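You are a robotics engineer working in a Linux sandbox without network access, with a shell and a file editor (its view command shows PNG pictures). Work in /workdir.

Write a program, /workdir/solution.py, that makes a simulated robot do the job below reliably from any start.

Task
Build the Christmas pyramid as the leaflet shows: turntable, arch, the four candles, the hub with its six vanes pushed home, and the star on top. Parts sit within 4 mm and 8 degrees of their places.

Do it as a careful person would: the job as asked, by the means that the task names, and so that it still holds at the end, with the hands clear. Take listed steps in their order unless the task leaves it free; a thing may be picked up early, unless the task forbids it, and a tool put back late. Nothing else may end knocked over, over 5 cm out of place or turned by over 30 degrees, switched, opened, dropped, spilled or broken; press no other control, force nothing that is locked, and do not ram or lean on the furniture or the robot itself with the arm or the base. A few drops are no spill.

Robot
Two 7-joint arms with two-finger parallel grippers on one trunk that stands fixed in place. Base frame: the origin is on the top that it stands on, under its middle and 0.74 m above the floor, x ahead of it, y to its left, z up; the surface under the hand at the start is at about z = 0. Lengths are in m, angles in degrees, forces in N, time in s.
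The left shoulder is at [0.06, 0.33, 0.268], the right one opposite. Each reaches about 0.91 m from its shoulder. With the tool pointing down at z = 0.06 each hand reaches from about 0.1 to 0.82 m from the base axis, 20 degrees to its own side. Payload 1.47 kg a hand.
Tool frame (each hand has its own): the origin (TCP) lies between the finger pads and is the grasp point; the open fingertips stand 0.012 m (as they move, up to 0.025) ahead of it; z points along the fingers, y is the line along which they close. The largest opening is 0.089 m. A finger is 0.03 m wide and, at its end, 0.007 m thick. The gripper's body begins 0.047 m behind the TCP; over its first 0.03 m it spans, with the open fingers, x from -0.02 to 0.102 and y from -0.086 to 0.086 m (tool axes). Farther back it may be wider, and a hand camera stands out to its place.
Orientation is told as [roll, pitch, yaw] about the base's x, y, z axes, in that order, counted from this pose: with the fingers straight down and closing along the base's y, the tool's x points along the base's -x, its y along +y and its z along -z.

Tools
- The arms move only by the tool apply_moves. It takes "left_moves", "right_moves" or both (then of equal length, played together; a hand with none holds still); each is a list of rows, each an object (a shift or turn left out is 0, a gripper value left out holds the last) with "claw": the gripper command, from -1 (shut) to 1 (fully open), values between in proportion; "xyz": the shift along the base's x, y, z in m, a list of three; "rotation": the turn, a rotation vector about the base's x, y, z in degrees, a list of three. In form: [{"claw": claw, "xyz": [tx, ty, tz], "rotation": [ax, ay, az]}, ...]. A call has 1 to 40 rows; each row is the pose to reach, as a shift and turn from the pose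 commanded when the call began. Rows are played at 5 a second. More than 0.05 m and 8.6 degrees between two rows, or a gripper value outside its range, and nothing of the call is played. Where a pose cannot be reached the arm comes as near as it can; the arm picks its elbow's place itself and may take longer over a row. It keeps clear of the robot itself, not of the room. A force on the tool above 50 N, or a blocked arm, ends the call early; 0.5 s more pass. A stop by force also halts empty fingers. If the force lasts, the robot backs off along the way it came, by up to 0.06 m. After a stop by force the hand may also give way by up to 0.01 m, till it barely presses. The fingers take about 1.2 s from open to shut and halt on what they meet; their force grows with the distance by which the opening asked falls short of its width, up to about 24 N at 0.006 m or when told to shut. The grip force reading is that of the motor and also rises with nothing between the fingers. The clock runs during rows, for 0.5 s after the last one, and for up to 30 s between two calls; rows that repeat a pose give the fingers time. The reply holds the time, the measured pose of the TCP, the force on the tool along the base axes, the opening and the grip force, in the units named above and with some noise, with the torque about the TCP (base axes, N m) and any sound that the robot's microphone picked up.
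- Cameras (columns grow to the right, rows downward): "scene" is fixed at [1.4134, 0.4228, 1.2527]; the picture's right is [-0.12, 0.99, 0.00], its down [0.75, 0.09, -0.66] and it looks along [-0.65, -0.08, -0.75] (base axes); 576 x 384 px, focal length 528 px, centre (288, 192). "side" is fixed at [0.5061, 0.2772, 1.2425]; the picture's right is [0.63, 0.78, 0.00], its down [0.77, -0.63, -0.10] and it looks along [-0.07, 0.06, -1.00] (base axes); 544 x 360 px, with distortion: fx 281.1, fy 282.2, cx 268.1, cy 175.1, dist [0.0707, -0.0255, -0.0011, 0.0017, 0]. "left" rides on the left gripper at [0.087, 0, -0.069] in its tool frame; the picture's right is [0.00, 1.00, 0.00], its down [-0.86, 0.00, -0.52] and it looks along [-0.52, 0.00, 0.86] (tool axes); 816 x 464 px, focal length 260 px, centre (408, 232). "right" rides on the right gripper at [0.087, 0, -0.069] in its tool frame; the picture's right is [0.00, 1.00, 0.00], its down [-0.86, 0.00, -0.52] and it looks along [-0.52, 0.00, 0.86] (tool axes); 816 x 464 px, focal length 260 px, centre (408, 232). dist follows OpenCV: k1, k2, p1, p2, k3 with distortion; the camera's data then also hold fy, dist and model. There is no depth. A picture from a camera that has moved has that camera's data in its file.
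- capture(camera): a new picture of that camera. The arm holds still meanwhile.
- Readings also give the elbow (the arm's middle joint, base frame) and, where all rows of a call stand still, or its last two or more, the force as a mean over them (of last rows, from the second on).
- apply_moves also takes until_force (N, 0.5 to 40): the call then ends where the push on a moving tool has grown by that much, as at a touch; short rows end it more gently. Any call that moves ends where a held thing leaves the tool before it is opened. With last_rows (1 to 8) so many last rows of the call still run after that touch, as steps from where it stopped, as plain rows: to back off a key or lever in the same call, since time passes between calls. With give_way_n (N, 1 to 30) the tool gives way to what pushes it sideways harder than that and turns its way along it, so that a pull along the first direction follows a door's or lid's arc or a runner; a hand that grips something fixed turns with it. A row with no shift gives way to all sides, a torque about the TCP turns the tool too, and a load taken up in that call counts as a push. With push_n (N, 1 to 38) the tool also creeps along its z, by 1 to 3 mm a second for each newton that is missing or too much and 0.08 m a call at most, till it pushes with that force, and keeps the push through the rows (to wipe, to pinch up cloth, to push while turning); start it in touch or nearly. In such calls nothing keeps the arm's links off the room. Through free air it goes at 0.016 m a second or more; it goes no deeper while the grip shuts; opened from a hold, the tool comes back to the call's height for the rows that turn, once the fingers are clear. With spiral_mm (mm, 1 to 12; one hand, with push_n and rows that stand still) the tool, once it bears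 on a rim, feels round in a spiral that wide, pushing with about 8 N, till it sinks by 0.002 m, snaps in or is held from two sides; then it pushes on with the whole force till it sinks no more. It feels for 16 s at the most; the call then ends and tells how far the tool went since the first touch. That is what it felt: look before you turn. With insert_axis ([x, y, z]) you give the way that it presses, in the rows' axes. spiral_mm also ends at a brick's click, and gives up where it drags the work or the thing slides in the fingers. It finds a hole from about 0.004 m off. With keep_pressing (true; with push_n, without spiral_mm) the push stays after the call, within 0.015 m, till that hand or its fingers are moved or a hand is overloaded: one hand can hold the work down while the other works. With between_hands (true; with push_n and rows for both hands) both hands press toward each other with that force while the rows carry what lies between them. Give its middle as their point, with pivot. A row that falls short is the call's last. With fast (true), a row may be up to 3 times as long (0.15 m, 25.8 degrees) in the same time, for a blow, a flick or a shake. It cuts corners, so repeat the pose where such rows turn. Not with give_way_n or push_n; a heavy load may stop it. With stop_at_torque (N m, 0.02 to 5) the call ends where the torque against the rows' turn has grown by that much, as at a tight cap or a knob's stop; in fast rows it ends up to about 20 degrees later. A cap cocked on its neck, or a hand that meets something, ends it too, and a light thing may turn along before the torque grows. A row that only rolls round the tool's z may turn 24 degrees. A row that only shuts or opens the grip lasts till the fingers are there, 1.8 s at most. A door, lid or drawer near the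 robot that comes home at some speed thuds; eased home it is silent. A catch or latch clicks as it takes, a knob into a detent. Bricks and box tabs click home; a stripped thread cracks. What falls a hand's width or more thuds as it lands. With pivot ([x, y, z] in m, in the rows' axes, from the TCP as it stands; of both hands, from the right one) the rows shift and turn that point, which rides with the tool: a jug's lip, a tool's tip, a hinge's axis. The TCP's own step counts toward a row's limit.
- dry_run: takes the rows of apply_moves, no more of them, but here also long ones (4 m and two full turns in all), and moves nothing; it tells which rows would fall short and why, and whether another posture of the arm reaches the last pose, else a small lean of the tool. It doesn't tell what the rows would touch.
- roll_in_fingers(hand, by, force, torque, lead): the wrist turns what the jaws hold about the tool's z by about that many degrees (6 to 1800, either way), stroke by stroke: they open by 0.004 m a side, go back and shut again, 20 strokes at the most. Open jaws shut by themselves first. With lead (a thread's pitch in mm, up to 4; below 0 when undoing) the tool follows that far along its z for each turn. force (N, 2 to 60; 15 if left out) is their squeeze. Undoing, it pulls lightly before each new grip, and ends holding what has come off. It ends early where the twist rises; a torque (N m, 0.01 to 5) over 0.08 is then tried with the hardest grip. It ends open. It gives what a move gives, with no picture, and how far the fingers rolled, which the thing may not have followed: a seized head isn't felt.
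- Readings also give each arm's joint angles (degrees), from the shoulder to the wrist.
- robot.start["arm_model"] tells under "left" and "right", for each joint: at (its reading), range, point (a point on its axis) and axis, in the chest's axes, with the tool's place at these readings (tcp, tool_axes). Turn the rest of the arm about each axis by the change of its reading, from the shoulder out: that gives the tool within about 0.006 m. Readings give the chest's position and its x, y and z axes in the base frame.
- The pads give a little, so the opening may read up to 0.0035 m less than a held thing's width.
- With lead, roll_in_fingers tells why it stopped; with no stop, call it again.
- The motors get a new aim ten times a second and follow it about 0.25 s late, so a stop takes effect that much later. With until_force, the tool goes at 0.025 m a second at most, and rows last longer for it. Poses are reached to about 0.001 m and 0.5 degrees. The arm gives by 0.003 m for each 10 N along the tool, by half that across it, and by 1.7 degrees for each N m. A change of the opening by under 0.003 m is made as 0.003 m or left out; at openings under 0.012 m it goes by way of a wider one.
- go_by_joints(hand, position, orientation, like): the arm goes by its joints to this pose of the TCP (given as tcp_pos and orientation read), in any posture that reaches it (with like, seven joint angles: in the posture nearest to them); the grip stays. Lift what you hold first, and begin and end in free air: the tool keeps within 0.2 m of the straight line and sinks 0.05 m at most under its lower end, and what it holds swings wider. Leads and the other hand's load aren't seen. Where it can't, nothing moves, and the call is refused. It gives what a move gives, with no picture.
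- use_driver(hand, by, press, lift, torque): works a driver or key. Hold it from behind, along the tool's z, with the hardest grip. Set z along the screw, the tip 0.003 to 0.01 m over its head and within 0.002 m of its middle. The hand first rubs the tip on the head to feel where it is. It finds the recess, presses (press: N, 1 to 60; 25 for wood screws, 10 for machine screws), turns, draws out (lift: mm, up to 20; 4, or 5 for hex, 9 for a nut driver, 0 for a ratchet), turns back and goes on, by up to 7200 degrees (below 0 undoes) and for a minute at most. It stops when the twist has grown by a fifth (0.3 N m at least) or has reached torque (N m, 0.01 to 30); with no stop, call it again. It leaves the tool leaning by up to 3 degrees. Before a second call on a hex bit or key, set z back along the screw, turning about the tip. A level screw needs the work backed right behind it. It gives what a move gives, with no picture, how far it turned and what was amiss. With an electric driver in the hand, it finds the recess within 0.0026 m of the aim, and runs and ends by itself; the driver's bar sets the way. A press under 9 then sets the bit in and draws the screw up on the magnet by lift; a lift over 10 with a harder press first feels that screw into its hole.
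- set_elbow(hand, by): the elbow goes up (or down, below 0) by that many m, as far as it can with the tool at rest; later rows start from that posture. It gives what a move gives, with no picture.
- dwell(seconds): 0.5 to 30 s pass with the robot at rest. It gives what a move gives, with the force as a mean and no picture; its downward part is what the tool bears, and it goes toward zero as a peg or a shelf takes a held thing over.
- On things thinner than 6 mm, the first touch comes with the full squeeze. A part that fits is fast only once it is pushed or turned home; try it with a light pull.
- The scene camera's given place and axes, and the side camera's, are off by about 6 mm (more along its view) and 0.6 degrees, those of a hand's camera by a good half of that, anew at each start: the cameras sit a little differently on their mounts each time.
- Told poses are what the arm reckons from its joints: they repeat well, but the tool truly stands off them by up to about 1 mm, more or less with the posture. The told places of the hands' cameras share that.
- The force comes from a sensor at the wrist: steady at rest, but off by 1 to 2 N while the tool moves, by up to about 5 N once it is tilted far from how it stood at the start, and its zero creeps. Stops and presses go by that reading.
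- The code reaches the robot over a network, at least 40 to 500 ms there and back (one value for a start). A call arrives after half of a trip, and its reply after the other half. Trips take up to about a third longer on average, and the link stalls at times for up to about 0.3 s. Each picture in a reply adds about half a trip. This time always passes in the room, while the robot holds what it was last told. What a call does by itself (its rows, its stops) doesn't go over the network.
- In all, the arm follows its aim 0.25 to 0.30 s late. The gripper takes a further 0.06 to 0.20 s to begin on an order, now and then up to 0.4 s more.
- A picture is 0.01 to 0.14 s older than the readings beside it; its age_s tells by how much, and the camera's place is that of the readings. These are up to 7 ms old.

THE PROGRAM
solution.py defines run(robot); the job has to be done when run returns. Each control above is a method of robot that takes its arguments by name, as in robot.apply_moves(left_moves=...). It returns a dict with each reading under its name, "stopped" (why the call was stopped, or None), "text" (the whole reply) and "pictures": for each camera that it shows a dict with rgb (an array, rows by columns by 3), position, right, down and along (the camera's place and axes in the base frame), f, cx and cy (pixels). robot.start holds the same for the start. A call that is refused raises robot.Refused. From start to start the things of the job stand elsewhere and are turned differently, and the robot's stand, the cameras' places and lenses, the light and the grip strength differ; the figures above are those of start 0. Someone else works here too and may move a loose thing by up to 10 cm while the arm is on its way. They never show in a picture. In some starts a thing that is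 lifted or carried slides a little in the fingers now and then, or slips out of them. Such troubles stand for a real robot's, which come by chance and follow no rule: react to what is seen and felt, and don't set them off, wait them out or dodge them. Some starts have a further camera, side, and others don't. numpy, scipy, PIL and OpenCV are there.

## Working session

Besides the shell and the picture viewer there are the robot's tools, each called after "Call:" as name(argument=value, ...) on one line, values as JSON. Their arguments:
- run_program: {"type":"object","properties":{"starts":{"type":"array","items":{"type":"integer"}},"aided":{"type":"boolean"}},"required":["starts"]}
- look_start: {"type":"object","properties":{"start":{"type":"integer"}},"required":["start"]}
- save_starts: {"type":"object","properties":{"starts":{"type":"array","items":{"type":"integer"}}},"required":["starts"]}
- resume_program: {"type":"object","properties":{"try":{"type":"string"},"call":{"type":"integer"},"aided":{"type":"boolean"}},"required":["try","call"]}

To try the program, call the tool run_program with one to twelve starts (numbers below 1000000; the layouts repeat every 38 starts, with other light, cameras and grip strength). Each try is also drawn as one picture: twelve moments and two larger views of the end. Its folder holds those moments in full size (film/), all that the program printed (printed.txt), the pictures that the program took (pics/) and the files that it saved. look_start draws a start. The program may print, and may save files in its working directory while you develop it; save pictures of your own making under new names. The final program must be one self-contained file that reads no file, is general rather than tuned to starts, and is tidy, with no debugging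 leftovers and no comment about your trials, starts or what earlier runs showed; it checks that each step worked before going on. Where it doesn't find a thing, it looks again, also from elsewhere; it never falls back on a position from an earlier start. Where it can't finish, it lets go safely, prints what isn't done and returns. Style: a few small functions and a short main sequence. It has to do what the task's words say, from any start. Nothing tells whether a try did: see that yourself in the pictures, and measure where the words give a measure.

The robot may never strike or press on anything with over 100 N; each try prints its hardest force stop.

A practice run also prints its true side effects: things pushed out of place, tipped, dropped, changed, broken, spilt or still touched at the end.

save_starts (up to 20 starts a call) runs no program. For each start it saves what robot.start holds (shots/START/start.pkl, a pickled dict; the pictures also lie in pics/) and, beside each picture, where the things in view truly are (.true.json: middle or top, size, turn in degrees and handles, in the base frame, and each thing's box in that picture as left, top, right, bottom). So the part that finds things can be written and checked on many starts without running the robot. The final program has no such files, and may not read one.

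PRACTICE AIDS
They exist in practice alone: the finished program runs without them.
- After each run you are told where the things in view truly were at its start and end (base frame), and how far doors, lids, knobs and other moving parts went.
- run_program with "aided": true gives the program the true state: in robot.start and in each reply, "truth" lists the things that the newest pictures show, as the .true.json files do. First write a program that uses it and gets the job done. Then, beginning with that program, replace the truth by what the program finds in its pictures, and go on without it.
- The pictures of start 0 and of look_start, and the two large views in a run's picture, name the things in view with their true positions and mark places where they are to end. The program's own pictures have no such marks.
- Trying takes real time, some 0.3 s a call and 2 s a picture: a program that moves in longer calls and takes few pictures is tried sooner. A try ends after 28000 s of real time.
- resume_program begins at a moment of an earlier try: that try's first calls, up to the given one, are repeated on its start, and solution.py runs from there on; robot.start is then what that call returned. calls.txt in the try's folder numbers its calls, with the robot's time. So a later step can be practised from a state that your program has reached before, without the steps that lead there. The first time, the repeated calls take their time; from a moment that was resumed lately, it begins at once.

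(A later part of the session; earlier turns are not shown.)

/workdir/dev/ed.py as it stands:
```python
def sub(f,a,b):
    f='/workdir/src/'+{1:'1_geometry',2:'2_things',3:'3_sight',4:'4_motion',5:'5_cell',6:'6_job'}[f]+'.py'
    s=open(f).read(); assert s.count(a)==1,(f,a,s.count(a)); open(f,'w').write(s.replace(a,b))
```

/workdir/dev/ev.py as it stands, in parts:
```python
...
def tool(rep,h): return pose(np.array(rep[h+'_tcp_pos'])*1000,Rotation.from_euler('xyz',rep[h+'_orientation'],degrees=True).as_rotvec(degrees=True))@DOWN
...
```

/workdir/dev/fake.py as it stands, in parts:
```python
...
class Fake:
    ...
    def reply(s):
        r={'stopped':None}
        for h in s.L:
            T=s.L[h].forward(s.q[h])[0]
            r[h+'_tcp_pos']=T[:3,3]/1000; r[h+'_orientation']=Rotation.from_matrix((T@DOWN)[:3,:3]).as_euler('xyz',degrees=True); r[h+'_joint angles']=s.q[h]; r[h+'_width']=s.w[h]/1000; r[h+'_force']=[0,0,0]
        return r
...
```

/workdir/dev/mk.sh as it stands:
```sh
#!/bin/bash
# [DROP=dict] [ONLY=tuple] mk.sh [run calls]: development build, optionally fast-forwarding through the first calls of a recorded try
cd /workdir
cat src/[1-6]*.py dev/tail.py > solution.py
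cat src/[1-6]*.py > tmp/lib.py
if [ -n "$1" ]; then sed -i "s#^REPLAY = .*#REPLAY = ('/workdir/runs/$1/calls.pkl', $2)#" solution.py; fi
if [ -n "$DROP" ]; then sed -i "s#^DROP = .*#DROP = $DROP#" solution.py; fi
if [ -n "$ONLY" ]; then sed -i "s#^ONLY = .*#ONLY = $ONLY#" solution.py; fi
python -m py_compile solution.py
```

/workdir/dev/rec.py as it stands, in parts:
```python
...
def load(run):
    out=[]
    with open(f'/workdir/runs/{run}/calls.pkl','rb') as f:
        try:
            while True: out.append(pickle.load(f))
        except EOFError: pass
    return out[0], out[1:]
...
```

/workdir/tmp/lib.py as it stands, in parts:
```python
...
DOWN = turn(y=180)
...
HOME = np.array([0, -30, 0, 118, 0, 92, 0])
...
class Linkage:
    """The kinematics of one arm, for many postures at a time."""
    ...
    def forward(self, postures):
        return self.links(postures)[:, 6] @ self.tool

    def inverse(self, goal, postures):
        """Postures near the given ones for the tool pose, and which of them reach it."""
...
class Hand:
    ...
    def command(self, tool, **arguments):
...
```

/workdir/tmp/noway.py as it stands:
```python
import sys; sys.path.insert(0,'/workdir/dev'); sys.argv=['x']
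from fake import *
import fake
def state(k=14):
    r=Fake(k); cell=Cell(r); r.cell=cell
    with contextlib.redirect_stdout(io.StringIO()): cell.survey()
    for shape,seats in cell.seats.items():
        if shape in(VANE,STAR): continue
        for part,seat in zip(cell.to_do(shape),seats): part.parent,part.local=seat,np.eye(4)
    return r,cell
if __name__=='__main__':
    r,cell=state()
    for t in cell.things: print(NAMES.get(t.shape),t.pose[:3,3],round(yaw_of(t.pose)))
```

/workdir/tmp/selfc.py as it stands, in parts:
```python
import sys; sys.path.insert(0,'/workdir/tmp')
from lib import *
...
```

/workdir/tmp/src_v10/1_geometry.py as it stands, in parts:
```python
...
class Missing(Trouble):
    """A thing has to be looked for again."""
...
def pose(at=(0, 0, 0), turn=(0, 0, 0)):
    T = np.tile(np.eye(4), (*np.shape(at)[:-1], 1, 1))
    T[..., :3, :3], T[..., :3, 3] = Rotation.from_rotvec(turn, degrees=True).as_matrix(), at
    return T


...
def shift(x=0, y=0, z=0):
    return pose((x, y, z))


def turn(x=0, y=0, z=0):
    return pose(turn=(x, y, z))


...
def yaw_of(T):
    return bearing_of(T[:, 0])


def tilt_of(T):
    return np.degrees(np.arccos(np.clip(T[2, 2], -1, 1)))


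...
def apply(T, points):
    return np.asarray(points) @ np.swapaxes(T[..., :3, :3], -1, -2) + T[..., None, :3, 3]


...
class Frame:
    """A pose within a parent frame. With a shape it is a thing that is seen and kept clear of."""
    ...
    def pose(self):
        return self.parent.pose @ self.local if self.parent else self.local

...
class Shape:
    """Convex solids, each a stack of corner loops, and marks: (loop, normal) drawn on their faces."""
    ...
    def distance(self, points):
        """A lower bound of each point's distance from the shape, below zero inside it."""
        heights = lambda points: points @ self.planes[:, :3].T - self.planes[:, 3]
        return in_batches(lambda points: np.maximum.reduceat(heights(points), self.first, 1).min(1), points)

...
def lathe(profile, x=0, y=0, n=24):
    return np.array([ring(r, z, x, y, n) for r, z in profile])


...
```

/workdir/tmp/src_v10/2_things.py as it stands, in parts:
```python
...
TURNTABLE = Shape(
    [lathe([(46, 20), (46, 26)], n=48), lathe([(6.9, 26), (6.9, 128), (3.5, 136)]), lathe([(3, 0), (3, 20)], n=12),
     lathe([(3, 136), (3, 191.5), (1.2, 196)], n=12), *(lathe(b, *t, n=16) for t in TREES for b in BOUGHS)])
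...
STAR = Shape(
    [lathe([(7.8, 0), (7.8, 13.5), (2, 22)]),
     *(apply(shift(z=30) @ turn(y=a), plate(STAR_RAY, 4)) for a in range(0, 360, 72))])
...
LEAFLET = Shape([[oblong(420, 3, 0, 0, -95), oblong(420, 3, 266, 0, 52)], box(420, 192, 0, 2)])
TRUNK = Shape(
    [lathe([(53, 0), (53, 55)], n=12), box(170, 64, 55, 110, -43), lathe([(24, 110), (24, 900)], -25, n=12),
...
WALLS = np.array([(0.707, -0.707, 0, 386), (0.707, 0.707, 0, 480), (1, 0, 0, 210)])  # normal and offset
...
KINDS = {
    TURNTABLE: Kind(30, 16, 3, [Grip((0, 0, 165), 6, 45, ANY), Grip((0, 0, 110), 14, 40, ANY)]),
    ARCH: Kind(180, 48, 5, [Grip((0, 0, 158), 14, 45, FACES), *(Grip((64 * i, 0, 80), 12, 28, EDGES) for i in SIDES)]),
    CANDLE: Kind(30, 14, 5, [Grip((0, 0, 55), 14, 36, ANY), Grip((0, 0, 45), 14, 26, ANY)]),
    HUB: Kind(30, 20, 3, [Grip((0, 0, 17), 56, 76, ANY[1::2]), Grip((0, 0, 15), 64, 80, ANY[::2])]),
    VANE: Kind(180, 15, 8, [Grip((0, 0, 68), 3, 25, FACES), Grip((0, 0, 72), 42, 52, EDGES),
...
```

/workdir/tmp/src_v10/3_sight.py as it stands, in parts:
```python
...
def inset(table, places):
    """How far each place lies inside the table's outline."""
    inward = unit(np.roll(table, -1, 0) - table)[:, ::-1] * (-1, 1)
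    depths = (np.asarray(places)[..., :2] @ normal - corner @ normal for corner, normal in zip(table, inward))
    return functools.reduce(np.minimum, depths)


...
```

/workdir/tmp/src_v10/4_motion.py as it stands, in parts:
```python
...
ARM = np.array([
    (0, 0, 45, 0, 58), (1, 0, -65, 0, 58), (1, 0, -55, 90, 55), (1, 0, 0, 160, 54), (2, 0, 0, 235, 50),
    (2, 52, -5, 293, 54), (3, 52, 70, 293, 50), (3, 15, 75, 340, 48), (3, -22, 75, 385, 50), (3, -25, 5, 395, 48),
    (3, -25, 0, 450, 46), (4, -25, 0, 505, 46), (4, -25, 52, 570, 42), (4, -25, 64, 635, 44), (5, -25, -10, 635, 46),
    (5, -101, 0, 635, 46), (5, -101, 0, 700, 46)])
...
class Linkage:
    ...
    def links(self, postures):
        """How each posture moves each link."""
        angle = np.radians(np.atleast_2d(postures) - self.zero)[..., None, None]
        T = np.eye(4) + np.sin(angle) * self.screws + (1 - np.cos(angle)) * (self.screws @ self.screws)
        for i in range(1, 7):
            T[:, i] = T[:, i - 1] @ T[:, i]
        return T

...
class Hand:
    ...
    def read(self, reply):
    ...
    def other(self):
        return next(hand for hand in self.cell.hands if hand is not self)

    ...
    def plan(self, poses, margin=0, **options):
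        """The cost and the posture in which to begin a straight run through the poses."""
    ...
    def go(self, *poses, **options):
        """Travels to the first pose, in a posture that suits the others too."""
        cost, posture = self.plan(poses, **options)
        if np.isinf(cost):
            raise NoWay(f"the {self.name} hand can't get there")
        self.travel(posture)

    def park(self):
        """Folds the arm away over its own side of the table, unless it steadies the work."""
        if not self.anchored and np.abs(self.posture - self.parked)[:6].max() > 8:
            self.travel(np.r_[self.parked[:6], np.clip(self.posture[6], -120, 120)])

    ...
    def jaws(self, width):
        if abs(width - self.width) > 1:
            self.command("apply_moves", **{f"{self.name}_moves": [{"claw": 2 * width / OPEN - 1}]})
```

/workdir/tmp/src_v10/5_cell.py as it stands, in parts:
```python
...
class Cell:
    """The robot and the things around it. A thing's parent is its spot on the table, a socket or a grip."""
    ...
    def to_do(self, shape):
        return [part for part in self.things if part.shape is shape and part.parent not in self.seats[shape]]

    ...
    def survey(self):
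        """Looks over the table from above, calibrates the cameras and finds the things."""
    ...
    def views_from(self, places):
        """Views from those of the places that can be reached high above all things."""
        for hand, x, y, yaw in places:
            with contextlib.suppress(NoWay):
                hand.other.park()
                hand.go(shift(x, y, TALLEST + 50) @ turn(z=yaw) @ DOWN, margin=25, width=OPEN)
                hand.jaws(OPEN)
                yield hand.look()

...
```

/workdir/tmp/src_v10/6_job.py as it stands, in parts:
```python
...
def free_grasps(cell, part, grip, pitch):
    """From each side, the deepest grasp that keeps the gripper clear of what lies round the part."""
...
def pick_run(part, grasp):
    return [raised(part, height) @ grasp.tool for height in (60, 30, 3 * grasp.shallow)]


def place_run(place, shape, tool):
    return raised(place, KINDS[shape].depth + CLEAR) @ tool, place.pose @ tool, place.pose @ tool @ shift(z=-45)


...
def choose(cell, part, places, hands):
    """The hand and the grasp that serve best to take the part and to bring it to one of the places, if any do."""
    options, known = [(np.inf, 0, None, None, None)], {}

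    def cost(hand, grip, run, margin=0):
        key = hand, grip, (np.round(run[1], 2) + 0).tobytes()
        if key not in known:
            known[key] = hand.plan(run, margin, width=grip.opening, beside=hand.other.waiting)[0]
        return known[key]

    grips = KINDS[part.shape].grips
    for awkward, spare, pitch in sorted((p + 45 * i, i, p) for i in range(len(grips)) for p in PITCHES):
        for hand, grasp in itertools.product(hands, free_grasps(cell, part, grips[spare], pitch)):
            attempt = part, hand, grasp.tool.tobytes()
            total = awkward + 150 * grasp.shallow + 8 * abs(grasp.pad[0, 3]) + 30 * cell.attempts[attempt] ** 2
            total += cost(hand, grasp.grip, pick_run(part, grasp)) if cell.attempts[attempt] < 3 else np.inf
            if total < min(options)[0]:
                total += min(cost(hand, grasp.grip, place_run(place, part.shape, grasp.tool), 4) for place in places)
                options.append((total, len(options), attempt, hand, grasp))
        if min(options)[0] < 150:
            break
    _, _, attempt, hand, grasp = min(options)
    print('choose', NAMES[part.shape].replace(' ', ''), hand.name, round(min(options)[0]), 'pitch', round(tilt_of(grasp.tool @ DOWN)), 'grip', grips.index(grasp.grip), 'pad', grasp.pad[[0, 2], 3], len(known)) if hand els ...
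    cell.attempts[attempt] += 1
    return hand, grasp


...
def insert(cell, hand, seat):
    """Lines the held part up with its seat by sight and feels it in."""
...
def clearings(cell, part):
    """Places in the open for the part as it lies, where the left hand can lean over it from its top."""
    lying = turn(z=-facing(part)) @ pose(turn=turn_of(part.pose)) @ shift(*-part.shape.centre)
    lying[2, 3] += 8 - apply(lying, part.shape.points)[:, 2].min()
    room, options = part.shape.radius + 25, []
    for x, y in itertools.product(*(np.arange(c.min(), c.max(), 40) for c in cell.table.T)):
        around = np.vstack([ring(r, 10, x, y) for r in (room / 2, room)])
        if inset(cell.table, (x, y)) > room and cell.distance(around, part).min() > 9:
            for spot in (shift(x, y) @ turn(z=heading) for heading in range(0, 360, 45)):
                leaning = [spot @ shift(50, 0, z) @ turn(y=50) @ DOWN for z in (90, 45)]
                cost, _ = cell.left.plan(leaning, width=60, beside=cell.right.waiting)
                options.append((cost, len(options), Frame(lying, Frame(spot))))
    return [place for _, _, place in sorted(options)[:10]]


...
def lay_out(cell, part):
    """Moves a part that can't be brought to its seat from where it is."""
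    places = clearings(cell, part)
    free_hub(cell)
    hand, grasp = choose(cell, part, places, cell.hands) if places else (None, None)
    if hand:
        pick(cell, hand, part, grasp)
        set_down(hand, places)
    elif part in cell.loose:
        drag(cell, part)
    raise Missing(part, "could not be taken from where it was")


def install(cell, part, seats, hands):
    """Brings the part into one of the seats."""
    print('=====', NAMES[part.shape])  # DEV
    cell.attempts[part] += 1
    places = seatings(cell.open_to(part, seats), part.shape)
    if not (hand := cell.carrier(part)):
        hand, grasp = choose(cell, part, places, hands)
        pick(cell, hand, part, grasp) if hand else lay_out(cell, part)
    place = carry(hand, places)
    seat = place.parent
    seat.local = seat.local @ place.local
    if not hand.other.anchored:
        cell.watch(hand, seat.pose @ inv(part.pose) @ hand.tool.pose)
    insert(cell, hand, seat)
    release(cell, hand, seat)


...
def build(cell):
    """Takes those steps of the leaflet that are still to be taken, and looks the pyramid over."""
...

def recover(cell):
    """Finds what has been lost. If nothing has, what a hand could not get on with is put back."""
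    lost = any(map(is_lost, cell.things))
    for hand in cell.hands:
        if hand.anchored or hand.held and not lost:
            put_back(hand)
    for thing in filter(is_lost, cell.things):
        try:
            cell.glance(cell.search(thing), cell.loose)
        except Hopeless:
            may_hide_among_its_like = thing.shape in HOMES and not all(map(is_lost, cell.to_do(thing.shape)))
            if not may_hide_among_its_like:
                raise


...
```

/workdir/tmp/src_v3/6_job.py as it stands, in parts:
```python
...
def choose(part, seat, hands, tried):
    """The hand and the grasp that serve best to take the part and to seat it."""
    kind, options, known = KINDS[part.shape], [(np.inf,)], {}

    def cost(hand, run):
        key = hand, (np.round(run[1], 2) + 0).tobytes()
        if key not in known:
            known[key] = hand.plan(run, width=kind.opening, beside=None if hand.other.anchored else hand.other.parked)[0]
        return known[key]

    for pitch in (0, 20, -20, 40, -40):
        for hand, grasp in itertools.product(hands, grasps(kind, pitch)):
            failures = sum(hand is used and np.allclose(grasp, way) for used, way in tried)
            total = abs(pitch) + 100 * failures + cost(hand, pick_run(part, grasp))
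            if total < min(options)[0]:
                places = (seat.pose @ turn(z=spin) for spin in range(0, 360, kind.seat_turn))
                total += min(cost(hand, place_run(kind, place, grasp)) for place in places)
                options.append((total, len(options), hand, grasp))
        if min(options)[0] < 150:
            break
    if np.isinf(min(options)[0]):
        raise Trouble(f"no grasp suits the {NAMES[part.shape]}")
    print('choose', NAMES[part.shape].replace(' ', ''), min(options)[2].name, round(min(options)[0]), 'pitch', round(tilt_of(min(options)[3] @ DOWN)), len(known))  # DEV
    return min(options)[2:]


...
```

```bash
cd /workdir; cat > tmp/starall.py <<'E'
import sys; sys.path.insert(0,'/workdir/tmp')
ks=list(map(int,sys.argv[1:]))
from noway import *
TOWER=Shape([lathe([(100,0),(100,228)])])
def best(cell,star,grips=(0,),pitches=(0,10,20,30,40),margin=0):
    o=[(np.inf,)]
    for gi in grips:
      grip=KINDS[STAR].grips[gi]
      for pitch in pitches:
        for grasp in free_grasps(cell,star,grip,pitch):
          for hand in cell.hands:
            c,q=hand.plan(pick_run(star,grasp),margin,width=grip.opening,beside=hand.other.parked)
            if np.isfinite(c): o.append((round(c+pitch+45*gi+150*grasp.shallow),hand.name[0],gi,pitch,tuple(q.round().astype(int).tolist())))
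    return min(o)
for k in ks:
    r=Fake(k); cell=Cell(r); r.cell=cell
    with contextlib.redirect_stdout(io.StringIO()): cell.survey()
    for h in cell.hands: r.q[h.name]=h.parked.astype(float); h.read(r.reply())
    star=cell.to_do(STAR)[0]; t=time.time()
    a=best(cell,star,(0,1))
    cell.things.append(Frame(parent=cell.base,shape=TOWER))
    b=best(cell,star,(0,))
    print(k,star.pose[:2,3].round(),cell.base.pose[:2,3].round(),'free',a,'tower',b,round(time.time()-t),flush=True)
E
dev/mk.sh; (OMP_NUM_THREADS=1 python tmp/starall.py $(seq 0 18) > tmp/sa1.txt 2>&1 &  OMP_NUM_THREADS=1 python tmp/starall.py $(seq 19 37) > tmp/sa2.txt 2>&1; wait); cat tmp/sa1.txt tmp/sa2.txt
```

```text
0 [ 114. -109.] [400. 237.] free (46, 'l', 0, 0, (82, 4, 1, 132, 0, 43, -53)) tower (46, 'l', 0, 0, (82, 4, 1, 132, 0, 43, -53)) 2
1 [ 282. -102.] [400. 237.] free (44, 'l', 0, 0, (63, 12, 0, 123, 0, 46, -85)) tower (44, 'l', 0, 0, (63, 12, 0, 123, 0, 46, -85)) 2
2 [ 236. -185.] [400. 237.] free (45, 'l', 0, 0, (71, 21, 0, 109, 0, 50, 115)) tower (45, 'l', 0, 0, (71, 21, 0, 109, 0, 50, 115)) 2
3 [346.  -2.] [400. 237.] free (40, 'r', 0, 0, (49, 3, -1, 134, 0, 43, -30)) tower (40, 'r', 0, 0, (49, 3, -1, 134, 0, 43, -30)) 2
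4 [ 250. -145.] [400. 237.] free (45, 'l', 0, 0, (68, 16, 1, 117, 0, 48, 58)) tower (45, 'l', 0, 0, (68, 16, 1, 117, 0, 48, 58)) 2
5 [285.  33.] [400. 237.] free (42, 'r', 0, 0, (57, 2, 1, 135, 0, 43, -74)) tower (42, 'r', 0, 0, (57, 2, 1, 135, 0, 43, -74)) 2
6 [490.  62.] [400. 237.] free (40, 'r', 0, 0, (42, 28, 0, 98, 0, 54, -3)) tower (40, 'r', 0, 0, (42, 28, 0, 98, 0, 54, -3)) 2
7 [447.  16.] [400. 237.] free (39, 'r', 0, 0, (42, 17, 0, 115, 0, 48, 27)) tower (39, 'r', 0, 0, (42, 17, 0, 115, 0, 48, 27)) 2
8 [392.  64.] [400. 237.] free (41, 'l', 0, 0, (38, 1, 0, 136, 0, 43, -17)) tower (42, 'l', 0, 0, (38, 1, 0, 136, 0, 43, -17)) 2
9 [429.  65.] [400. 237.] free (40, 'r', 0, 0, (47, 21, 0, 109, 0, 50, 8)) tower (42, 'r', 0, 0, (47, 21, 0, 109, 0, 50, 8)) 2
10 [ 254. -111.] [400. 237.] free (44, 'l', 0, 0, (66, 11, 0, 124, 0, 46, 58)) tower (44, 'l', 0, 0, (66, 11, 0, 124, 0, 46, 58)) 2
11 [ 270. -110.] [400. 237.] free (44, 'l', 0, 0, (64, 12, 0, 122, 0, 46, -14)) tower (44, 'l', 0, 0, (64, 12, 0, 122, 0, 46, -14)) 2
12 [126. 158.] [400. 237.] free (inf,) tower (inf,) 1
13 [502. 130.] [400. 237.] free (41, 'r', 0, 0, (46, 39, 0, 80, 0, 61, -15)) tower (110, 'l', 0, 40, (44, 19, -3, 118, -45, 61, 130)) 2
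14 [606. 180.] [400. 237.] free (40, 'l', 0, 0, (16, 25, -1, 103, 0, 52, 36)) tower (40, 'l', 0, 0, (16, 25, -1, 103, 0, 52, 36)) 2
15 [ 263. -115.] [400. 237.] free (44, 'l', 0, 0, (65, 12, 0, 122, 0, 46, -80)) tower (44, 'l', 0, 0, (65, 12, 0, 122, 0, 46, -80)) 2
16 [486.  63.] [400. 237.] free (40, 'r', 0, 0, (43, 28, 0, 99, 0, 53, 5)) tower (40, 'r', 0, 0, (43, 28, 0, 99, 0, 53, 5)) 2
17 [499. 135.] [400. 237.] free (41, 'l', 0, 0, (24, 11, 0, 124, 0, 45, 70)) tower (inf,) 1
18 [344. -50.] [400. 237.] free (40, 'r', 0, 0, (43, -3, 2, 141, 0, 42, 56)) tower (40, 'r', 0, 0, (43, -3, 2, 141, 0, 42, 56)) 2
19 [ 290. -114.] [400. 237.] free (44, 'l', 0, 0, (63, 14, 0, 119, 0, 47, -34)) tower (44, 'l', 0, 0, (63, 14, 0, 119, 0, 47, -34)) 2
20 [106. -72.] [400. 237.] free (49, 'l', 0, 0, (83, -2, 0, 140, 0, 42, -1)) tower (49, 'l', 0, 0, (83, -2, 0, 140, 0, 42, -1)) 2
21 [238. -73.] [400. 237.] free (44, 'l', 0, 0, (66, 4, 0, 133, 0, 43, 3)) tower (44, 'l', 0, 0, (66, 4, 0, 133, 0, 43, 3)) 2
22 [ 274. -169.] [400. 237.] free (44, 'l', 0, 0, (67, 21, 0, 109, 0, 50, -12)) tower (44, 'l', 0, 0, (67, 21, 0, 109, 0, 50, -12)) 2
23 [290.   5.] [364. 201.] free (41, 'r', 0, 0, (55, -2, 1, 140, 0, 42, 20)) tower (41, 'r', 0, 0, (55, -2, 1, 140, 0, 42, 20)) 2
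24 [57. 70.] [400. 237.] free (135, 'l', 0, 0, (143, -53, -56, 163, -47, 63, -142)) tower (135, 'l', 0, 0, (143, -53, -56, 163, -47, 63, -142)) 1
25 [ 281. -120.] [400. 237.] free (44, 'l', 0, 0, (64, 14, 0, 119, 0, 47, -54)) tower (44, 'l', 0, 0, (64, 14, 0, 119, 0, 47, -54)) 2
26 [306. -89.] [400. 237.] free (39, 'r', 0, 0, (44, -13, 0, 152, 0, 42, 3)) tower (39, 'r', 0, 0, (44, -13, 0, 152, 0, 42, 3)) 2
27 [ 286. -107.] [400. 237.] free (44, 'l', 0, 0, (63, 13, 0, 121, 0, 46, 3)) tower (44, 'l', 0, 0, (63, 13, 0, 121, 0, 46, 3)) 2
28 [509. 137.] [400. 237.] free (41, 'r', 0, 0, (46, 41, 0, 77, 0, 62, -9)) tower (291, 'r', 0, 40, (25, 28, 20, 123, -5, -8, -11)) 2
29 [548. 192.] [400. 237.] free (41, 'l', 0, 0, (16, 15, 0, 118, 0, 47, -64)) tower (71, 'l', 0, 20, (22, 23, 1, 106, -19, 64, -47)) 2
30 [284. -58.] [400. 237.] free (40, 'r', 0, 0, (50, -12, 0, 150, 0, 42, 5)) tower (40, 'r', 0, 0, (50, -12, 0, 150, 0, 42, 5)) 2
31 [189. 322.] [400. 237.] free (155, 'r', 1, 40, (67, 43, 0, 83, 48, 59, -110)) tower (inf,) 1
32 [267. -83.] [400. 237.] free (44, 'l', 0, 0, (63, 8, 1, 128, 0, 44, 58)) tower (44, 'l', 0, 0, (63, 8, 1, 128, 0, 44, 58)) 2
33 [357. -45.] [400. 237.] free (39, 'r', 0, 0, (43, -1, 0, 139, 0, 42, 14)) tower (39, 'r', 0, 0, (43, -1, 0, 139, 0, 42, 14)) 2
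34 [596. 151.] [400. 237.] free (40, 'l', 0, 0, (19, 25, -1, 103, 0, 52, 52)) tower (40, 'l', 0, 0, (19, 25, -1, 103, 0, 52, 52)) 2
35 [313. -41.] [400. 237.] free (40, 'r', 0, 0, (50, -6, -1, 144, 0, 42, -19)) tower (40, 'r', 0, 0, (50, -6, -1, 144, 0, 42, -19)) 2
36 [ 184. -107.] [400. 237.] free (45, 'l', 0, 0, (73, 6, 1, 130, 0, 44, -68)) tower (45, 'l', 0, 0, (73, 6, 1, 130, 0, 44, -68)) 2
37 [441.  57.] [400. 237.] free (40, 'r', 0, 0, (45, 21, 0, 109, 0, 50, -47)) tower (41, 'l', 0, 0, (35, 9, 0, 126, 0, 45, -52)) 2
```

```bash
cd /workdir; cat > tmp/e1.py <<'E'
import sys; sys.path.insert(0,'/workdir/dev')
from ed import sub
sub(4,'''HOME = np.array([0, -30, 0, 118, 0, 92, 0])
''','''HOME = np.array([0, -30, 0, 118, 0, 92, 0])
PULL = 0.064  # by this share the robot draws a posture that is asked for toward that one
''')
sub(4,'''        orientation = Rotation.from_matrix((tool @ DOWN)[:3, :3]).as_euler("xyz", degrees=True)
        try:
            if self.command("go_by_joints", hand=self.name, position=list(tool[:3, 3] / 1000),
                            orientation=list(orientation), like=list(posture)):''','''        orientation = Rotation.from_matrix((tool @ DOWN)[:3, :3]).as_euler("xyz", degrees=True)
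        like = self.linkage.inverse(tool, posture + PULL * (posture - HOME))[0][0]
        try:
            if self.command("go_by_joints", hand=self.name, position=list(tool[:3, 3] / 1000),
                            orientation=list(orientation), like=list(like)):''')
sub(2,'(0.707, -0.707, 0, 386)','(0.707, -0.707, 0, 383)')
E
python tmp/e1.py; cat > tmp/pull.py <<'E'
import sys; sys.path.insert(0,'/workdir/tmp')
from lib import *
import pickle
np.set_printoptions(precision=1, suppress=True, linewidth=200)
M=pickle.load(open('tmp/motions.pkl','rb')); res=[]
for run,(start,rows) in M.items():
    LL={h:Linkage(start,h) for h in('left','right')}; last=start
    for name,kw,rep in rows:
        if name=='go_by_joints' and not isinstance(rep,str):
            h=kw['hand']; L=LL[h]; like=np.array(kw['like']); q=np.array(rep[h+'_joint angles']); T=L.forward(like)[0]
            pred=L.inverse(T,like-0.06*(like-HOME))[0][0]
            exact=L.inverse(T,q)[0][0]
            res.append((np.abs(exact-like).max(),np.abs(exact-pred).max(),h,run[-4:],like,exact-like,pred-like,np.array(last[h+'_joint angles'])))
        if not isinstance(rep,str): last=rep
A=np.array([r[:2] for r in res]); print(len(A),np.percentile(A,[50,75,90,99,100],axis=0).T)
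for r in sorted(res,key=lambda r:-r[1])[:14]: print(np.array(r[:2]),r[2][0],r[3],r[4].round(),r[5].round(),r[6].round(),r[7].round())
E
dev/mk.sh; OMP_NUM_THREADS=1 python tmp/pull.py
```

```text
4476 [[  1.    2.1   3.8  10.6 309.8]
 [  0.5   1.3   2.6   9.  309.5]]
[309.8 309.5] l t406 [-34. -30.   0. 118.   0.  92. 150.] [  93.  -33.  -41.   -5.  -41.   24. -310.] [-1. -0.  1.  0.  0.  0. -0.] [ -20.   46.   29.   70.  -14.   76. -134.]
[33.7 32.9] l t384 [ 67.  38. -28. 101. -50. 135. 132.] [-27.  -3.  34.  -2.  -6.  12.  11.] [-1. -0.  1. -0. -0.  0.  0.] [ 14. -30.   1. 118.   0.  92.  53.]
[23.2 20.9] r t390 [ 75.  -1.   0. 117.   0.  64.  30.] [-23.  -0.  23.  -0.   1.   0.  -0.] [-2. -0.  2.  0.  0. -0. -0.] [ 52.  -0.  23. 119.   0.  61.  30.]
[21.5 20.8] l t439 [-22.   1.   0. 132.  -0.  47.  18.] [ 21.   0. -22.  -0.   0.   0.  -0.] [ 1. -0. -1.  0.  0. -0. -0.] [ 26.  -4.   2. 124.   0.  60. -18.]
[22.6 20.3] r t390 [ 75.  -1.   0. 116.   0.  65.  30.] [-23.  -0.  22.  -0.   1.   0.  -0.] [-2. -0.  2.  0.  0. -0. -0.] [ 46.   5.   9. 120.  10.  38. 152.]
[18.2 18.5] l t399 [ 16. -23.  -0. 114.  -0.  89. -15.] [ 18.  -1. -14.  -0.  -6.   0.   6.] [-0. -0.  0.  0.  0.  0. -0.] [ 60.  17.   3. 120.  -1.  44. -34.]
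[16.3 15.9] l t442 [-11.   1.   0. 133.  -0.  47.  26.] [ 16.   0. -16.  -0.   0.   0.  -0.] [ 0. -0. -0.  0.  0. -0. -0.] [ 26.  -4.   2. 124.   0.  60. -17.]
[15.  14.6] l t384 [ 13.   2.  -0. 133.  -1.  46. -31.] [-15.   0.  15.  -0.  -1.   0.   1.] [-0. -0.  0.  0. -0. -0.  0.] [-18.   4.  -1. 106.   0.  71.  -3.]
[13.3 12.8] l t446 [-18.   2.  -0. 131.   0.  47. -13.] [ 13.   0. -13.  -0.   1.   0.  -1.] [ 1. -0. -1.  0.  0. -0. -0.] [ 12.   4.   3. 115.   0.  60. -30.]
[13.  12.6] l t452 [ 13.   1.  -0. 132.  -1.  48. -31.] [-13.   0.  13.  -0.  -0.   0.   0.] [-0. -0.  0.  0. -0. -0.  0.] [-12.   7.  -1. 100.  -0.  73.  -3.]
[12.8 12.5] l t399 [-10.   3.   0. 130.  -0.  47.  28.] [ 13.   0. -13.  -0.   1.   0.  -1.] [ 0. -0. -0.  0.  0. -0. -0.] [ 25. -19.   2. 127.   1.  71. -19.]
[12.4 12. ] l t396 [-16.   2.   0. 131.  -0.  47.  26.] [ 12.   0. -12.  -0.   1.   0.  -0.] [ 0. -0. -0.  0.  0. -0. -0.] [ 17. -14.   2. 124.   0.  70. -27.]
[14.2 11.7] r t385 [ 82.   3.   1. 105. -41.  63. -95.] [-14.   0.  14.  -0.  -1.   0.   0.] [-2.  0.  2. -0. -0.  0.  0.] [  -8.  -30.   -2.  118.   -1.   92. -119.]
[15.3 11.5] l t449 [ 45.   0. -78. 123.  27. 110. 150.] [-15.  -0.  15.   0.  -0.  -0.   0.] [-4.  0.  4. -0.  0.  0. -0.] [-23. -30.   1. 118.   1.  92. 160.]
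```

```bash
cd /workdir; cat >> tmp/pull.py <<'E'
print()
L=Linkage(start,'left')
def gap(q):
    c=apply(L.links(q)[:,ARM[:,0]],L.balls)[0,:,0]; return ((c@WALLS[:,:3].T+WALLS[:,3])[:,0]-ARM[:,4])[3:].min()
o=[(gap(r[4]+r[5])-gap(r[4]+r[6]),gap(r[4]),gap(r[4]+r[6]),gap(r[4]+r[5]),r) for r in res if r[2]=='left' and min(gap(r[4]),gap(r[4]+r[5]))<45]
print(len(o),np.percentile([x[0] for x in o],[0,2,10,50,90,100]))
for x in sorted(o,key=lambda x:x[0])[:12]: r=x[4]; print(np.array(x[:4]),r[3],r[4].round(),r[5].round(),r[6].round(),r[7].round())
E
OMP_NUM_THREADS=1 python tmp/pull.py | tail -14
```

```text
590 [-150.4   -3.3   -2.2   -0.2    0.5   30.7]
[-150.4   54.1   56.   -94.4] t406 [-34. -30.   0. 118.   0.  92. 150.] [  93.  -33.  -41.   -5.  -41.   24. -310.] [-1. -0.  1.  0.  0.  0. -0.] [ -20.   46.   29.   70.  -14.   76. -134.]
[-12.   33.3   0.5 -11.5] 1008 [110. -73. -16. 131. -17. 119. 166.] [-12.   3.   2.   1.   3.  -3. -10.] [-9.  2.  1.  1.  2. -2. -7.] [106. -64. -26. 141. -24. 100.  69.]
[-9.3 48.3 48.5 39.2] t399 [ 16. -23.  -0. 114.  -0.  89. -15.] [ 18.  -1. -14.  -0.  -6.   0.   6.] [-0. -0.  0.  0.  0.  0. -0.] [ 60.  17.   3. 120.  -1.  44. -34.]
[-5.3 13.2 -0.6 -5.9] t450 [104. -76. -25. 158. -26. 106. -11.] [-5.  2.  2.  0.  2. -2. -4.] [-3.  1.  2.  0.  1. -2. -3.] [106. -62. -13. 144. -13. 107.  -8.]
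[-4.1 26.5 29.1 25. ] t398 [-14. -42.  20. 125.  14.  95. 138.] [ 1.  0. -0.  0. -0. -0.  0.] [-1. -0.  1. -0.  1.  0. -1.] [-12.   7.  -0. 129.   1.  43. 126.]
[-3.8 25.8 28.4 24.6] t386 [-14. -43.  19. 125.  14.  95. 137.] [ 1.  0. -0.  0. -0. -0.  0.] [-1. -0.  1. -0.  1.  0. -1.] [ -7.   7.  -3. 129.   2.  43. 123.]
[-3.6 17.3 20.  16.4] t418 [-15. -47.  19. 156.  15.  69. 127.] [ 0.  0. -0.  0. -0. -0.  0.] [-1. -0.  1. -0.  1.  0. -1.] [-15.  21.  -0. 107.   2.  51. 119.]
[-3.6 26.1 28.7 25.1] t381 [-14. -43.  19. 125.  14.  95. 138.] [ 0.  0. -0.  0. -0. -0.  0.] [-1. -0.  1. -0.  1.  0. -1.] [ -6.   9.  -3. 126.   2.  44. 122.]
[-3.5 28.2 31.3 27.8] t449 [-12. -30.   0. 118.   0.  92. 160.] [ 0.  0. -0. -0. -0. -0.  0.] [-2. -0.  1.  0.  1.  0. -1.] [-17. -44.  18. 134.  16. 107. -55.]
[-3.5 22.4  8.3  4.8] t390 [107. -77. -23. 159. -27. 106. -23.] [-4.  2.  2.  0.  2. -2. -3.] [-3.  1.  1.  0.  1. -1. -3.] [106. -68. -17. 146. -20. 109. -26.]
[-3.3 14.2 16.3 13. ] t399 [ 18. -32.   1. 164.   2.  47. 123.] [ 1. -0. -1.  0. -1. -0.  1.] [-2. -0.  2. -0.  1.  0. -1.] [ 43. -23.   8. 150.  31. 102. 155.]
[-3.3 25.8 28.1 24.8] t381 [-14. -45.  24. 143.  17.  81. 136.] [ 0.  0. -0.  0. -0. -0.  0.] [-1. -0.  1. -0.  1.  0. -1.] [-12. -43.  28. 154.  21.  67. 136.]
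```

```bash
cd /workdir; cat > tmp/o406.py <<'E'
import sys; sys.path.insert(0,'/workdir/tmp')
from lib import *
import pickle
np.set_printoptions(precision=1, suppress=True, linewidth=200)
M=pickle.load(open('tmp/motions.pkl','rb'))
for run,(start,rows) in M.items():
    if not run.endswith('406'): continue
    for i,(name,kw,rep) in enumerate(rows):
        if name=='go_by_joints' and not isinstance(rep,str) and np.abs(np.array(rep[kw['hand']+'_joint angles'])-kw['like']).max()>60:
            print(run,i)
            for n,k,r in rows[i-2:i+3]:
                print(n,k.get('hand'),np.array(k.get('like',0)),np.array(k.get('position',0))*1000, r if isinstance(r,str) else (np.array(r['left_joint angles']),np.array(r['left_tcp_pos'])*1000,r['stopped'],r['text'][:300]))
E
OMP_NUM_THREADS=1 python tmp/o406.py
```

```text
038_start406 229
apply_moves None 0 0 (array([ -20.6,   48.8,   28.1,   72.4,  -14.9,   71.1, -133.6]), array([685.6, 332.8,  90.3]), None, 'time_s: 650.5\nleft_tcp_pos: [0.6856, 0.3328, 0.0903]\nleft_orientation: [-0.1, 10.2, 40.3]\nleft_force: [-0.1, -0.2, 0.1]\nleft_mean force: [-0.09, -0.21, 0.18]\nleft_wrist_torque: [0.05, -0.01, -0.02]\nleft_width: 0.003\nleft_gripper_force: 25.2\nleft_joint angles: [-20.6, 48.8, 28.1, 72.4, -14.9, 71.1, -')
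apply_moves None 0 0 (array([ -20.5,   46.3,   28.8,   69.7,  -13.9,   76. , -133.8]), array([685.5, 332.9, 131. ]), None, 'time_s: 653.2\nleft_tcp_pos: [0.6855, 0.3329, 0.131]\nleft_orientation: [-0.1, 10.2, 40.2]\nleft_force: [0.2, -0.3, 0.2]\nleft_wrist_torque: [0.05, 0.03, -0.04]\nleft_width: 0.003\nleft_gripper_force: 25.2\nleft_joint angles: [-20.5, 46.3, 28.8, 69.7, -13.9, 76.0, -133.8]\nleft_elbow: [0.2971, 0.392, 0.4369')
go_by_joints left [-33.9 -30.    0.  118.    0.   92.  149.8] [321.5 505.3 390.6] (array([ -21.6,   43.3,   27.8,   72.8,  -12. ,   74.4, -127. ]), array([680.7, 341.9, 140.9]), 'stopped (left hand): the held thing left the tool; the commanded pose is now the measured one', 'time_s: 655.4\nleft_tcp_pos: [0.6807, 0.3419, 0.1409]\nleft_orientation: [0.2, 9.6, 48.7]\nleft_force: [0.4, 0.7, 1.2]\nleft_wrist_torque: [-0.02, 0.04, 0.0]\nleft_width: 0.0\nleft_gripper_force: 22.5\nleft_joint angles: [-21.6, 43.3, 27.8, 72.8, -12.0, 74.4, -127.0]\nleft_elbow: [0.2869, 0.3938, 0.449]\nrig')
apply_moves None 0 0 (array([ -21.7,   43.3,   27.9,   73. ,  -12. ,   74.3, -127.2]), array([680.4, 341.4, 140.5]), None, 'time_s: 656.7\nleft_tcp_pos: [0.6804, 0.3414, 0.1405]\nleft_orientation: [0.2, 9.7, 48.4]\nleft_force: [0.2, -0.1, 0.3]\nleft_mean force: [0.22, -0.2, 0.23]\nleft_wrist_torque: [0.03, 0.02, -0.03]\nleft_width: 0.0\nleft_gripper_force: 23.4\nleft_joint angles: [-21.7, 43.3, 27.9, 73.0, -12.0, 74.3, -127.2]\nl')
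apply_moves None 0 0 (array([ -21.7,   43.3,   27.9,   73. ,  -12. ,   74.3, -127.2]), array([680.4, 341.4, 140.6]), None, 'time_s: 658.6\nleft_tcp_pos: [0.6804, 0.3414, 0.1406]\nleft_orientation: [0.2, 9.7, 48.4]\nleft_force: [0.2, -0.2, 0.1]\nleft_wrist_torque: [0.03, 0.03, -0.03]\nleft_width: 0.0\nleft_gripper_force: 22.4\nleft_joint angles: [-21.7, 43.3, 27.9, 73.0, -12.0, 74.3, -127.2]\nleft_elbow: [0.2869, 0.3938, 0.449]\nr')
```

```bash
cd /workdir; cat > tmp/e2.py <<'E'
import sys; sys.path.insert(0,'/workdir/dev')
from ed import sub
sub(2,'''TRUNK = Shape(''','''PYRAMID = Shape([lathe([(100, 0), (100, 228)])])  # the room that the finished work takes up
TRUNK = Shape(''')
sub(6,'''    """The hand and the grasp that serve best to take the part and to bring it to one of the places, if any do."""
    options, known = [(np.inf, 0, None, None, None)], {}
''','''    """The cost, the hand and the grasp of the best way to take the part and bring it to one of the places, if any."""
    options, known = [(np.inf, 0, None, None)], {}
''')
sub(6,'''            attempt = part, hand, grasp.tool.tobytes()
            total = awkward + 150 * grasp.shallow + 8 * abs(grasp.pad[0, 3]) + 30 * cell.attempts[attempt] ** 2
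            total += cost(hand, grasp.grip, pick_run(part, grasp)) if cell.attempts[attempt] < 3 else np.inf
''','''            attempts = cell.attempts[part, hand, grasp.tool.tobytes()]
            total = awkward + 150 * grasp.shallow + 8 * abs(grasp.pad[0, 3]) + 30 * attempts ** 2
            total += cost(hand, grasp.grip, pick_run(part, grasp)) if attempts < 3 else np.inf
''')
sub(6,'options.append((total, len(options), attempt, hand, grasp))','options.append((total, len(options), hand, grasp))')
sub(6,'    _, _, attempt, hand, grasp = min(options)\n','    total, _, hand, grasp = min(options)\n')
sub(6,'''    cell.attempts[attempt] += 1
    return hand, grasp
''','''    return total, hand, grasp
''')
sub(6,'''    hand.other.park()
    hand.jaws(grasp.grip.opening)
    hand.go(*pick_run(part, grasp))
''','''    cell.attempts[part, hand, grasp.tool.tobytes()] += 1
    hand.other.park()
    hand.jaws(grasp.grip.opening)
    hand.go(*pick_run(part, grasp))
''')
sub(6,'''        if inset(cell.table, (x, y)) > room and cell.distance(around, part).min() > 9:
''','''        aloof = norm((x, y) - cell.base.pose[:2, 3]) > 2 * PYRAMID.radius / 1.5
        if inset(cell.table, (x, y)) > room and cell.distance(around, part).min() > 9:
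''') if 0 else 0
sub(6,'''                options.append((cost, len(options), Frame(lying, Frame(spot))))
''','''                cost += max(0, 250 - norm((spot - cell.base.pose)[:2, 3]))
                options.append((cost, len(options), Frame(lying, Frame(spot))))
''')
sub(6,'''    hand, grasp = choose(cell, part, places, cell.hands) if places else (None, None)
''','''    _, hand, grasp = choose(cell, part, places, cell.hands)
''')
sub(6,'''                total += min(cost(hand, grasp.grip, place_run(place, part.shape, grasp.tool), 4) for place in places)
''','''                runs = [place_run(place, part.shape, grasp.tool) for place in places]
                total += min((cost(hand, grasp.grip, run, 4) for run in runs), default=np.inf)
''')
sub(6,'''    raise Missing(part, "could not be taken from where it was")

''','''    raise Missing(part, "had to be moved into the open")


def make_way(cell):
    """Before the building begins, lays out the star if the pyramid would bar the way to it."""
    if cell.to_do(TURNTABLE) and not any(hand.held for hand in cell.hands):
        for star in cell.to_do(STAR):
            effort = lambda: choose(cell, star, [Frame(star.local, star.parent)], cell.hands)[0]
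            cell.things.append(Frame(parent=cell.base, shape=PYRAMID))
            later = effort()
            cell.things.pop()
            if later > effort() + 200:
                lay_out(cell, star)

''')
sub(6,'''        hand, grasp = choose(cell, part, places, hands)
''','''        _, hand, grasp = choose(cell, part, places, hands)
''')
sub(6,'''            recover(cell)
            return build(cell)
''','''            recover(cell)
            make_way(cell)
            return build(cell)
''')
E
python tmp/e2.py; dev/mk.sh; cat > tmp/starall2.py <<'E'
import sys; sys.path.insert(0,'/workdir/tmp')
ks=list(map(int,sys.argv[1:]))
from noway import *
for k in ks:
    r=Fake(k); cell=Cell(r); r.cell=cell
    with contextlib.redirect_stdout(io.StringIO()): cell.survey()
    star=cell.to_do(STAR)[0]; t=time.time()
    print(k,star.pose[:3,3].round(),flush=True)
    effort = lambda: choose(cell, star, [Frame(star.local, star.parent)], cell.hands)[0]
    effort()
    cell.things.append(Frame(parent=cell.base,shape=PYRAMID))
    effort(); print(round(time.time()-t))
E
(OMP_NUM_THREADS=1 python tmp/starall2.py 0 12 13 17 > tmp/sa1.txt 2>&1 &  OMP_NUM_THREADS=1 python tmp/starall2.py 24 28 29 31 > tmp/sa2.txt 2>&1; wait); cat tmp/sa1.txt tmp/sa2.txt
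```

```text
0 [ 114. -109.    0.]
choose star left 84 pitch 0 grip 0 pad [ 0. 10.] 6
choose star left 84 pitch 0 grip 0 pad [ 0. 10.] 6
0
12 [126. 158.   0.]
nothing suits
nothing suits
3
13 [502. 130.   0.]
choose star right 70 pitch 0 grip 0 pad [ 0. 10.] 7
choose star right 161 pitch 50 grip 0 pad [ 0. 10.] 72
2
17 [499. 135.   0.]
choose star right 70 pitch 0 grip 0 pad [ 0. 10.] 7
nothing suits
2
24 [57. 70.  0.]
choose star left 242 pitch 20 grip 0 pad [ 0. 10.] 37
choose star left 242 pitch 20 grip 0 pad [ 0. 10.] 37
3
28 [509. 137.   0.]
choose star right 71 pitch 0 grip 0 pad [ 0. 10.] 7
choose star right 215 pitch 60 grip 0 pad [ 0. 10.] 74
2
29 [548. 192.   0.]
choose star left 70 pitch 0 grip 0 pad [ 0. 10.] 6
choose star left 112 pitch 20 grip 0 pad [ 0. 10.] 24
1
31 [189. 322.   0.]
nothing suits
nothing suits
2
```

```bash
cd /workdir; cat > tmp/e3.py <<'E'
import sys; sys.path.insert(0,'/workdir/dev')
from ed import sub
sub(6,'default=np.inf)','default=0)')
sub(6,'''    _, hand, grasp = choose(cell, part, places, cell.hands)
''','''    _, hand, grasp = choose(cell, part, places, cell.hands if places else [])
''')
sub(6,'''            effort = lambda: choose(cell, star, [Frame(star.local, star.parent)], cell.hands)[0]
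            cell.things.append(Frame(parent=cell.base, shape=PYRAMID))
            later = effort()
            cell.things.pop()
            if later > effort() + 200:
''','''            cell.things.append(Frame(parent=cell.base, shape=PYRAMID))
            later = choose(cell, star, [], cell.hands)[0]
            cell.things.pop()
            if later > choose(cell, star, [], cell.hands)[0] + 200:
''')
E
python tmp/e3.py; dev/mk.sh; sed -i 's/\[Frame(star.local, star.parent)\]/[]/' tmp/starall2.py
(OMP_NUM_THREADS=1 python tmp/starall2.py 0 12 13 17 > tmp/sa1.txt 2>&1 &  OMP_NUM_THREADS=1 python tmp/starall2.py 24 28 29 31 > tmp/sa2.txt 2>&1; wait); cat tmp/sa1.txt tmp/sa2.txt
```

```text
0 [ 114. -109.    0.]
choose star left 47 pitch 0 grip 0 pad [ 0. 10.] 4
choose star left 47 pitch 0 grip 0 pad [ 0. 10.] 4
0
12 [126. 158.   0.]
choose star left 568 pitch 70 grip 1 pad [ 0.  20.7] 32
choose star left 1039 pitch 50 grip 1 pad [12.  22.6] 32
3
13 [502. 130.   0.]
choose star right 40 pitch 0 grip 0 pad [ 0. 10.] 4
choose star right 109 pitch 40 grip 0 pad [ 0. 10.] 12
0
17 [499. 135.   0.]
choose star right 39 pitch 0 grip 0 pad [ 0. 10.] 4
choose star left 116 pitch 20 grip 1 pad [ 0. 10.] 8
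1
24 [57. 70.  0.]
choose star left 136 pitch 0 grip 0 pad [ 0. 10.] 4
choose star left 136 pitch 0 grip 0 pad [ 0. 10.] 4
0
28 [509. 137.   0.]
choose star right 40 pitch 0 grip 0 pad [ 0. 10.] 4
choose star right 140 pitch 50 grip 0 pad [ 0. 10.] 14
1
29 [548. 192.   0.]
choose star left 40 pitch 0 grip 0 pad [ 0. 10.] 4
choose star left 71 pitch 20 grip 0 pad [ 0. 10.] 12
0
31 [189. 322.   0.]
choose star right 158 pitch 40 grip 1 pad [ 0. 10.] 24
choose star left 587 pitch 20 grip 1 pad [ 4.8 15. ] 12
2
```

```bash
cd /workdir; cat > tmp/e4.py <<'E'
import sys; sys.path.insert(0,'/workdir/dev')
from ed import sub
sub(6,'''            if later > choose(cell, star, [], cell.hands)[0] + 200:
''','''            if later > AWKWARD > choose(cell, star, [], cell.hands)[0]:
''')
sub(6,'''NUDGES = ''','''AWKWARD = 300  # a grasp that costs more is a last resort
NUDGES = ''')
E
python tmp/e4.py; dev/mk.sh; cat > tmp/f31.py <<'E'
import sys; sys.path.insert(0,'/workdir/dev'); ks=list(map(int,sys.argv[1:])); sys.argv=['x','-v']
from fake import *
def lose(self,thing): print('   (stays at',thing.pose[:3,3],round(tilt_of(thing.pose)),')'); thing.parent,thing.local=Frame(shift(*thing.pose[:2,3])@turn(z=yaw_of(thing.pose))),np.eye(4)
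Cell.lose=lose
for k in ks:
    r=Fake(k); lib.run(r); print(r.worst)
E
OMP_NUM_THREADS=1 python tmp/f31.py 31 > tmp/o.txt 2>&1; grep -v "^     go" tmp/o.txt | grep -E "choose|noth|Trying|stays|Not|built|Error|line" | cut -c1-150; sed -n '8,24p' tmp/o.txt | cut -c1-150; tail -12 tmp/o.txt | cut -c1-150
```

```text
choose star left 587 pitch 20 grip 1 pad [ 4.8 15. ] 12
choose star right 158 pitch 40 grip 1 pad [ 0. 10.] 24
choose star left 186 pitch 30 grip 1 pad [ 0. 10.] 84
Trying again, as the star had to be moved into the open.
   (stays at [ 220. -168.   -4.] 0 )
choose star left 42 pitch 0 grip 0 pad [ 0. 10.] 4
choose turntable left 23 pitch 0 grip 0 pad [ 0. 10.] 48
choose arch right 66 pitch 0 grip 0 pad [ 0. 10.] 8
choose candle left 57 pitch 0 grip 0 pad [ 0. 10.] 72
choose candle left 52 pitch 0 grip 0 pad [ 0. 10.] 60
choose candle left 67 pitch 0 grip 0 pad [ 0. 10.] 48
choose candle left 96 pitch 0 grip 0 pad [ 0. 10.] 36
choose hub left 48 pitch 0 grip 0 pad [ 0. 10.] 36
choose vane left 168 pitch 10 grip 0 pad [ 0. 10.] 87
choose vane left 149 pitch 0 grip 0 pad [ 0. 10.] 4
choose vane left 143 pitch 0 grip 0 pad [ 0. 10.] 4
choose vane left 164 pitch 10 grip 0 pad [ 0. 10.] 103
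choose vane left 142 pitch 0 grip 0 pad [ 0. 10.] 4
choose vane left 132 pitch 0 grip 0 pad [ 0. 10.] 4
choose star left 51 pitch 0 grip 0 pad [ 0. 10.] 10
The pyramid is built.
     go right [ 48.   5.  -1.  96.   0.  79. 127.] [400.  40. 320.]
     go right [ 49. -26.  -3. 127.  -1.  79.  87.] [300. -80. 320.]
     go right [ 51. -16.  -2. 118.  -0.  78.  30.] [320. -30. 320.]
choose star left 587 pitch 20 grip 1 pad [ 4.8 15. ] 12
choose star right 158 pitch 40 grip 1 pad [ 0. 10.] 24
choose star left 186 pitch 30 grip 1 pad [ 0. 10.] 84
     go right [-10. -30.  -0. 118.  -0.  92.  30.] [ 369.6 -384.8  390.6]
     go left [ 11. -32.   5. 167.  -5.  74. -12.] [193.3 319.5 104.7]
     go left [ 12. -30.   6. 157.  -4.  82. -12.] [223.5 302.1 151.1]
     go left [65. 39. -1. 83. 17. 84. 28.] [ 224.3 -170.5   98.7]
Trying again, as the star had to be moved into the open.
   (stays at [ 220. -168.   -4.] 0 )
choose star left 42 pitch 0 grip 0 pad [ 0. 10.] 4
===== turntable
choose turntable left 23 pitch 0 grip 0 pad [ 0. 10.] 48
     go left [ 69. -20.  -2. 134.  -1.  66.   0.] [207.  -7. 247.]
     go left [ 16. -24.  -0. 137.  -0.  67.   0.] [400. 237. 247.]
   off [-0.   0.1 45.9] [0. 0. 0.] slip [ 0.  0. 10.] [0. 0. 0.]
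   off [-0.  0. 17.] [0. 0. 0.] slip [ 0.  0. 10.] [0. 0. 0.]
   height [-0.  0. -3.]
   seated [0. 0. 0.] [0. 0. 0.]
     go right [ -9. -30.  -1. 118.  -0.  92. 121.] [ 369.5 -384.8  390.6]
     go left [ 17. -25.  -8. 112.  -3.  92.  79.] [400.  297.1 400.7]
     go left [ -14.  -38.   27.  131.   16.   84. -145.] [347.9 207.3 320. ]
     go left [ 23. -16.  -1. 118.  -0.  78. -39.] [429.7 184.9 320. ]
     go left [  9. -16.   0. 118.   0.  78.  39.] [452.1 266.7 320. ]
The pyramid is built.
     go left [-36. -30.   0. 118.   0.  92.  39.] [317.6 510.3 390.6]
[]
```

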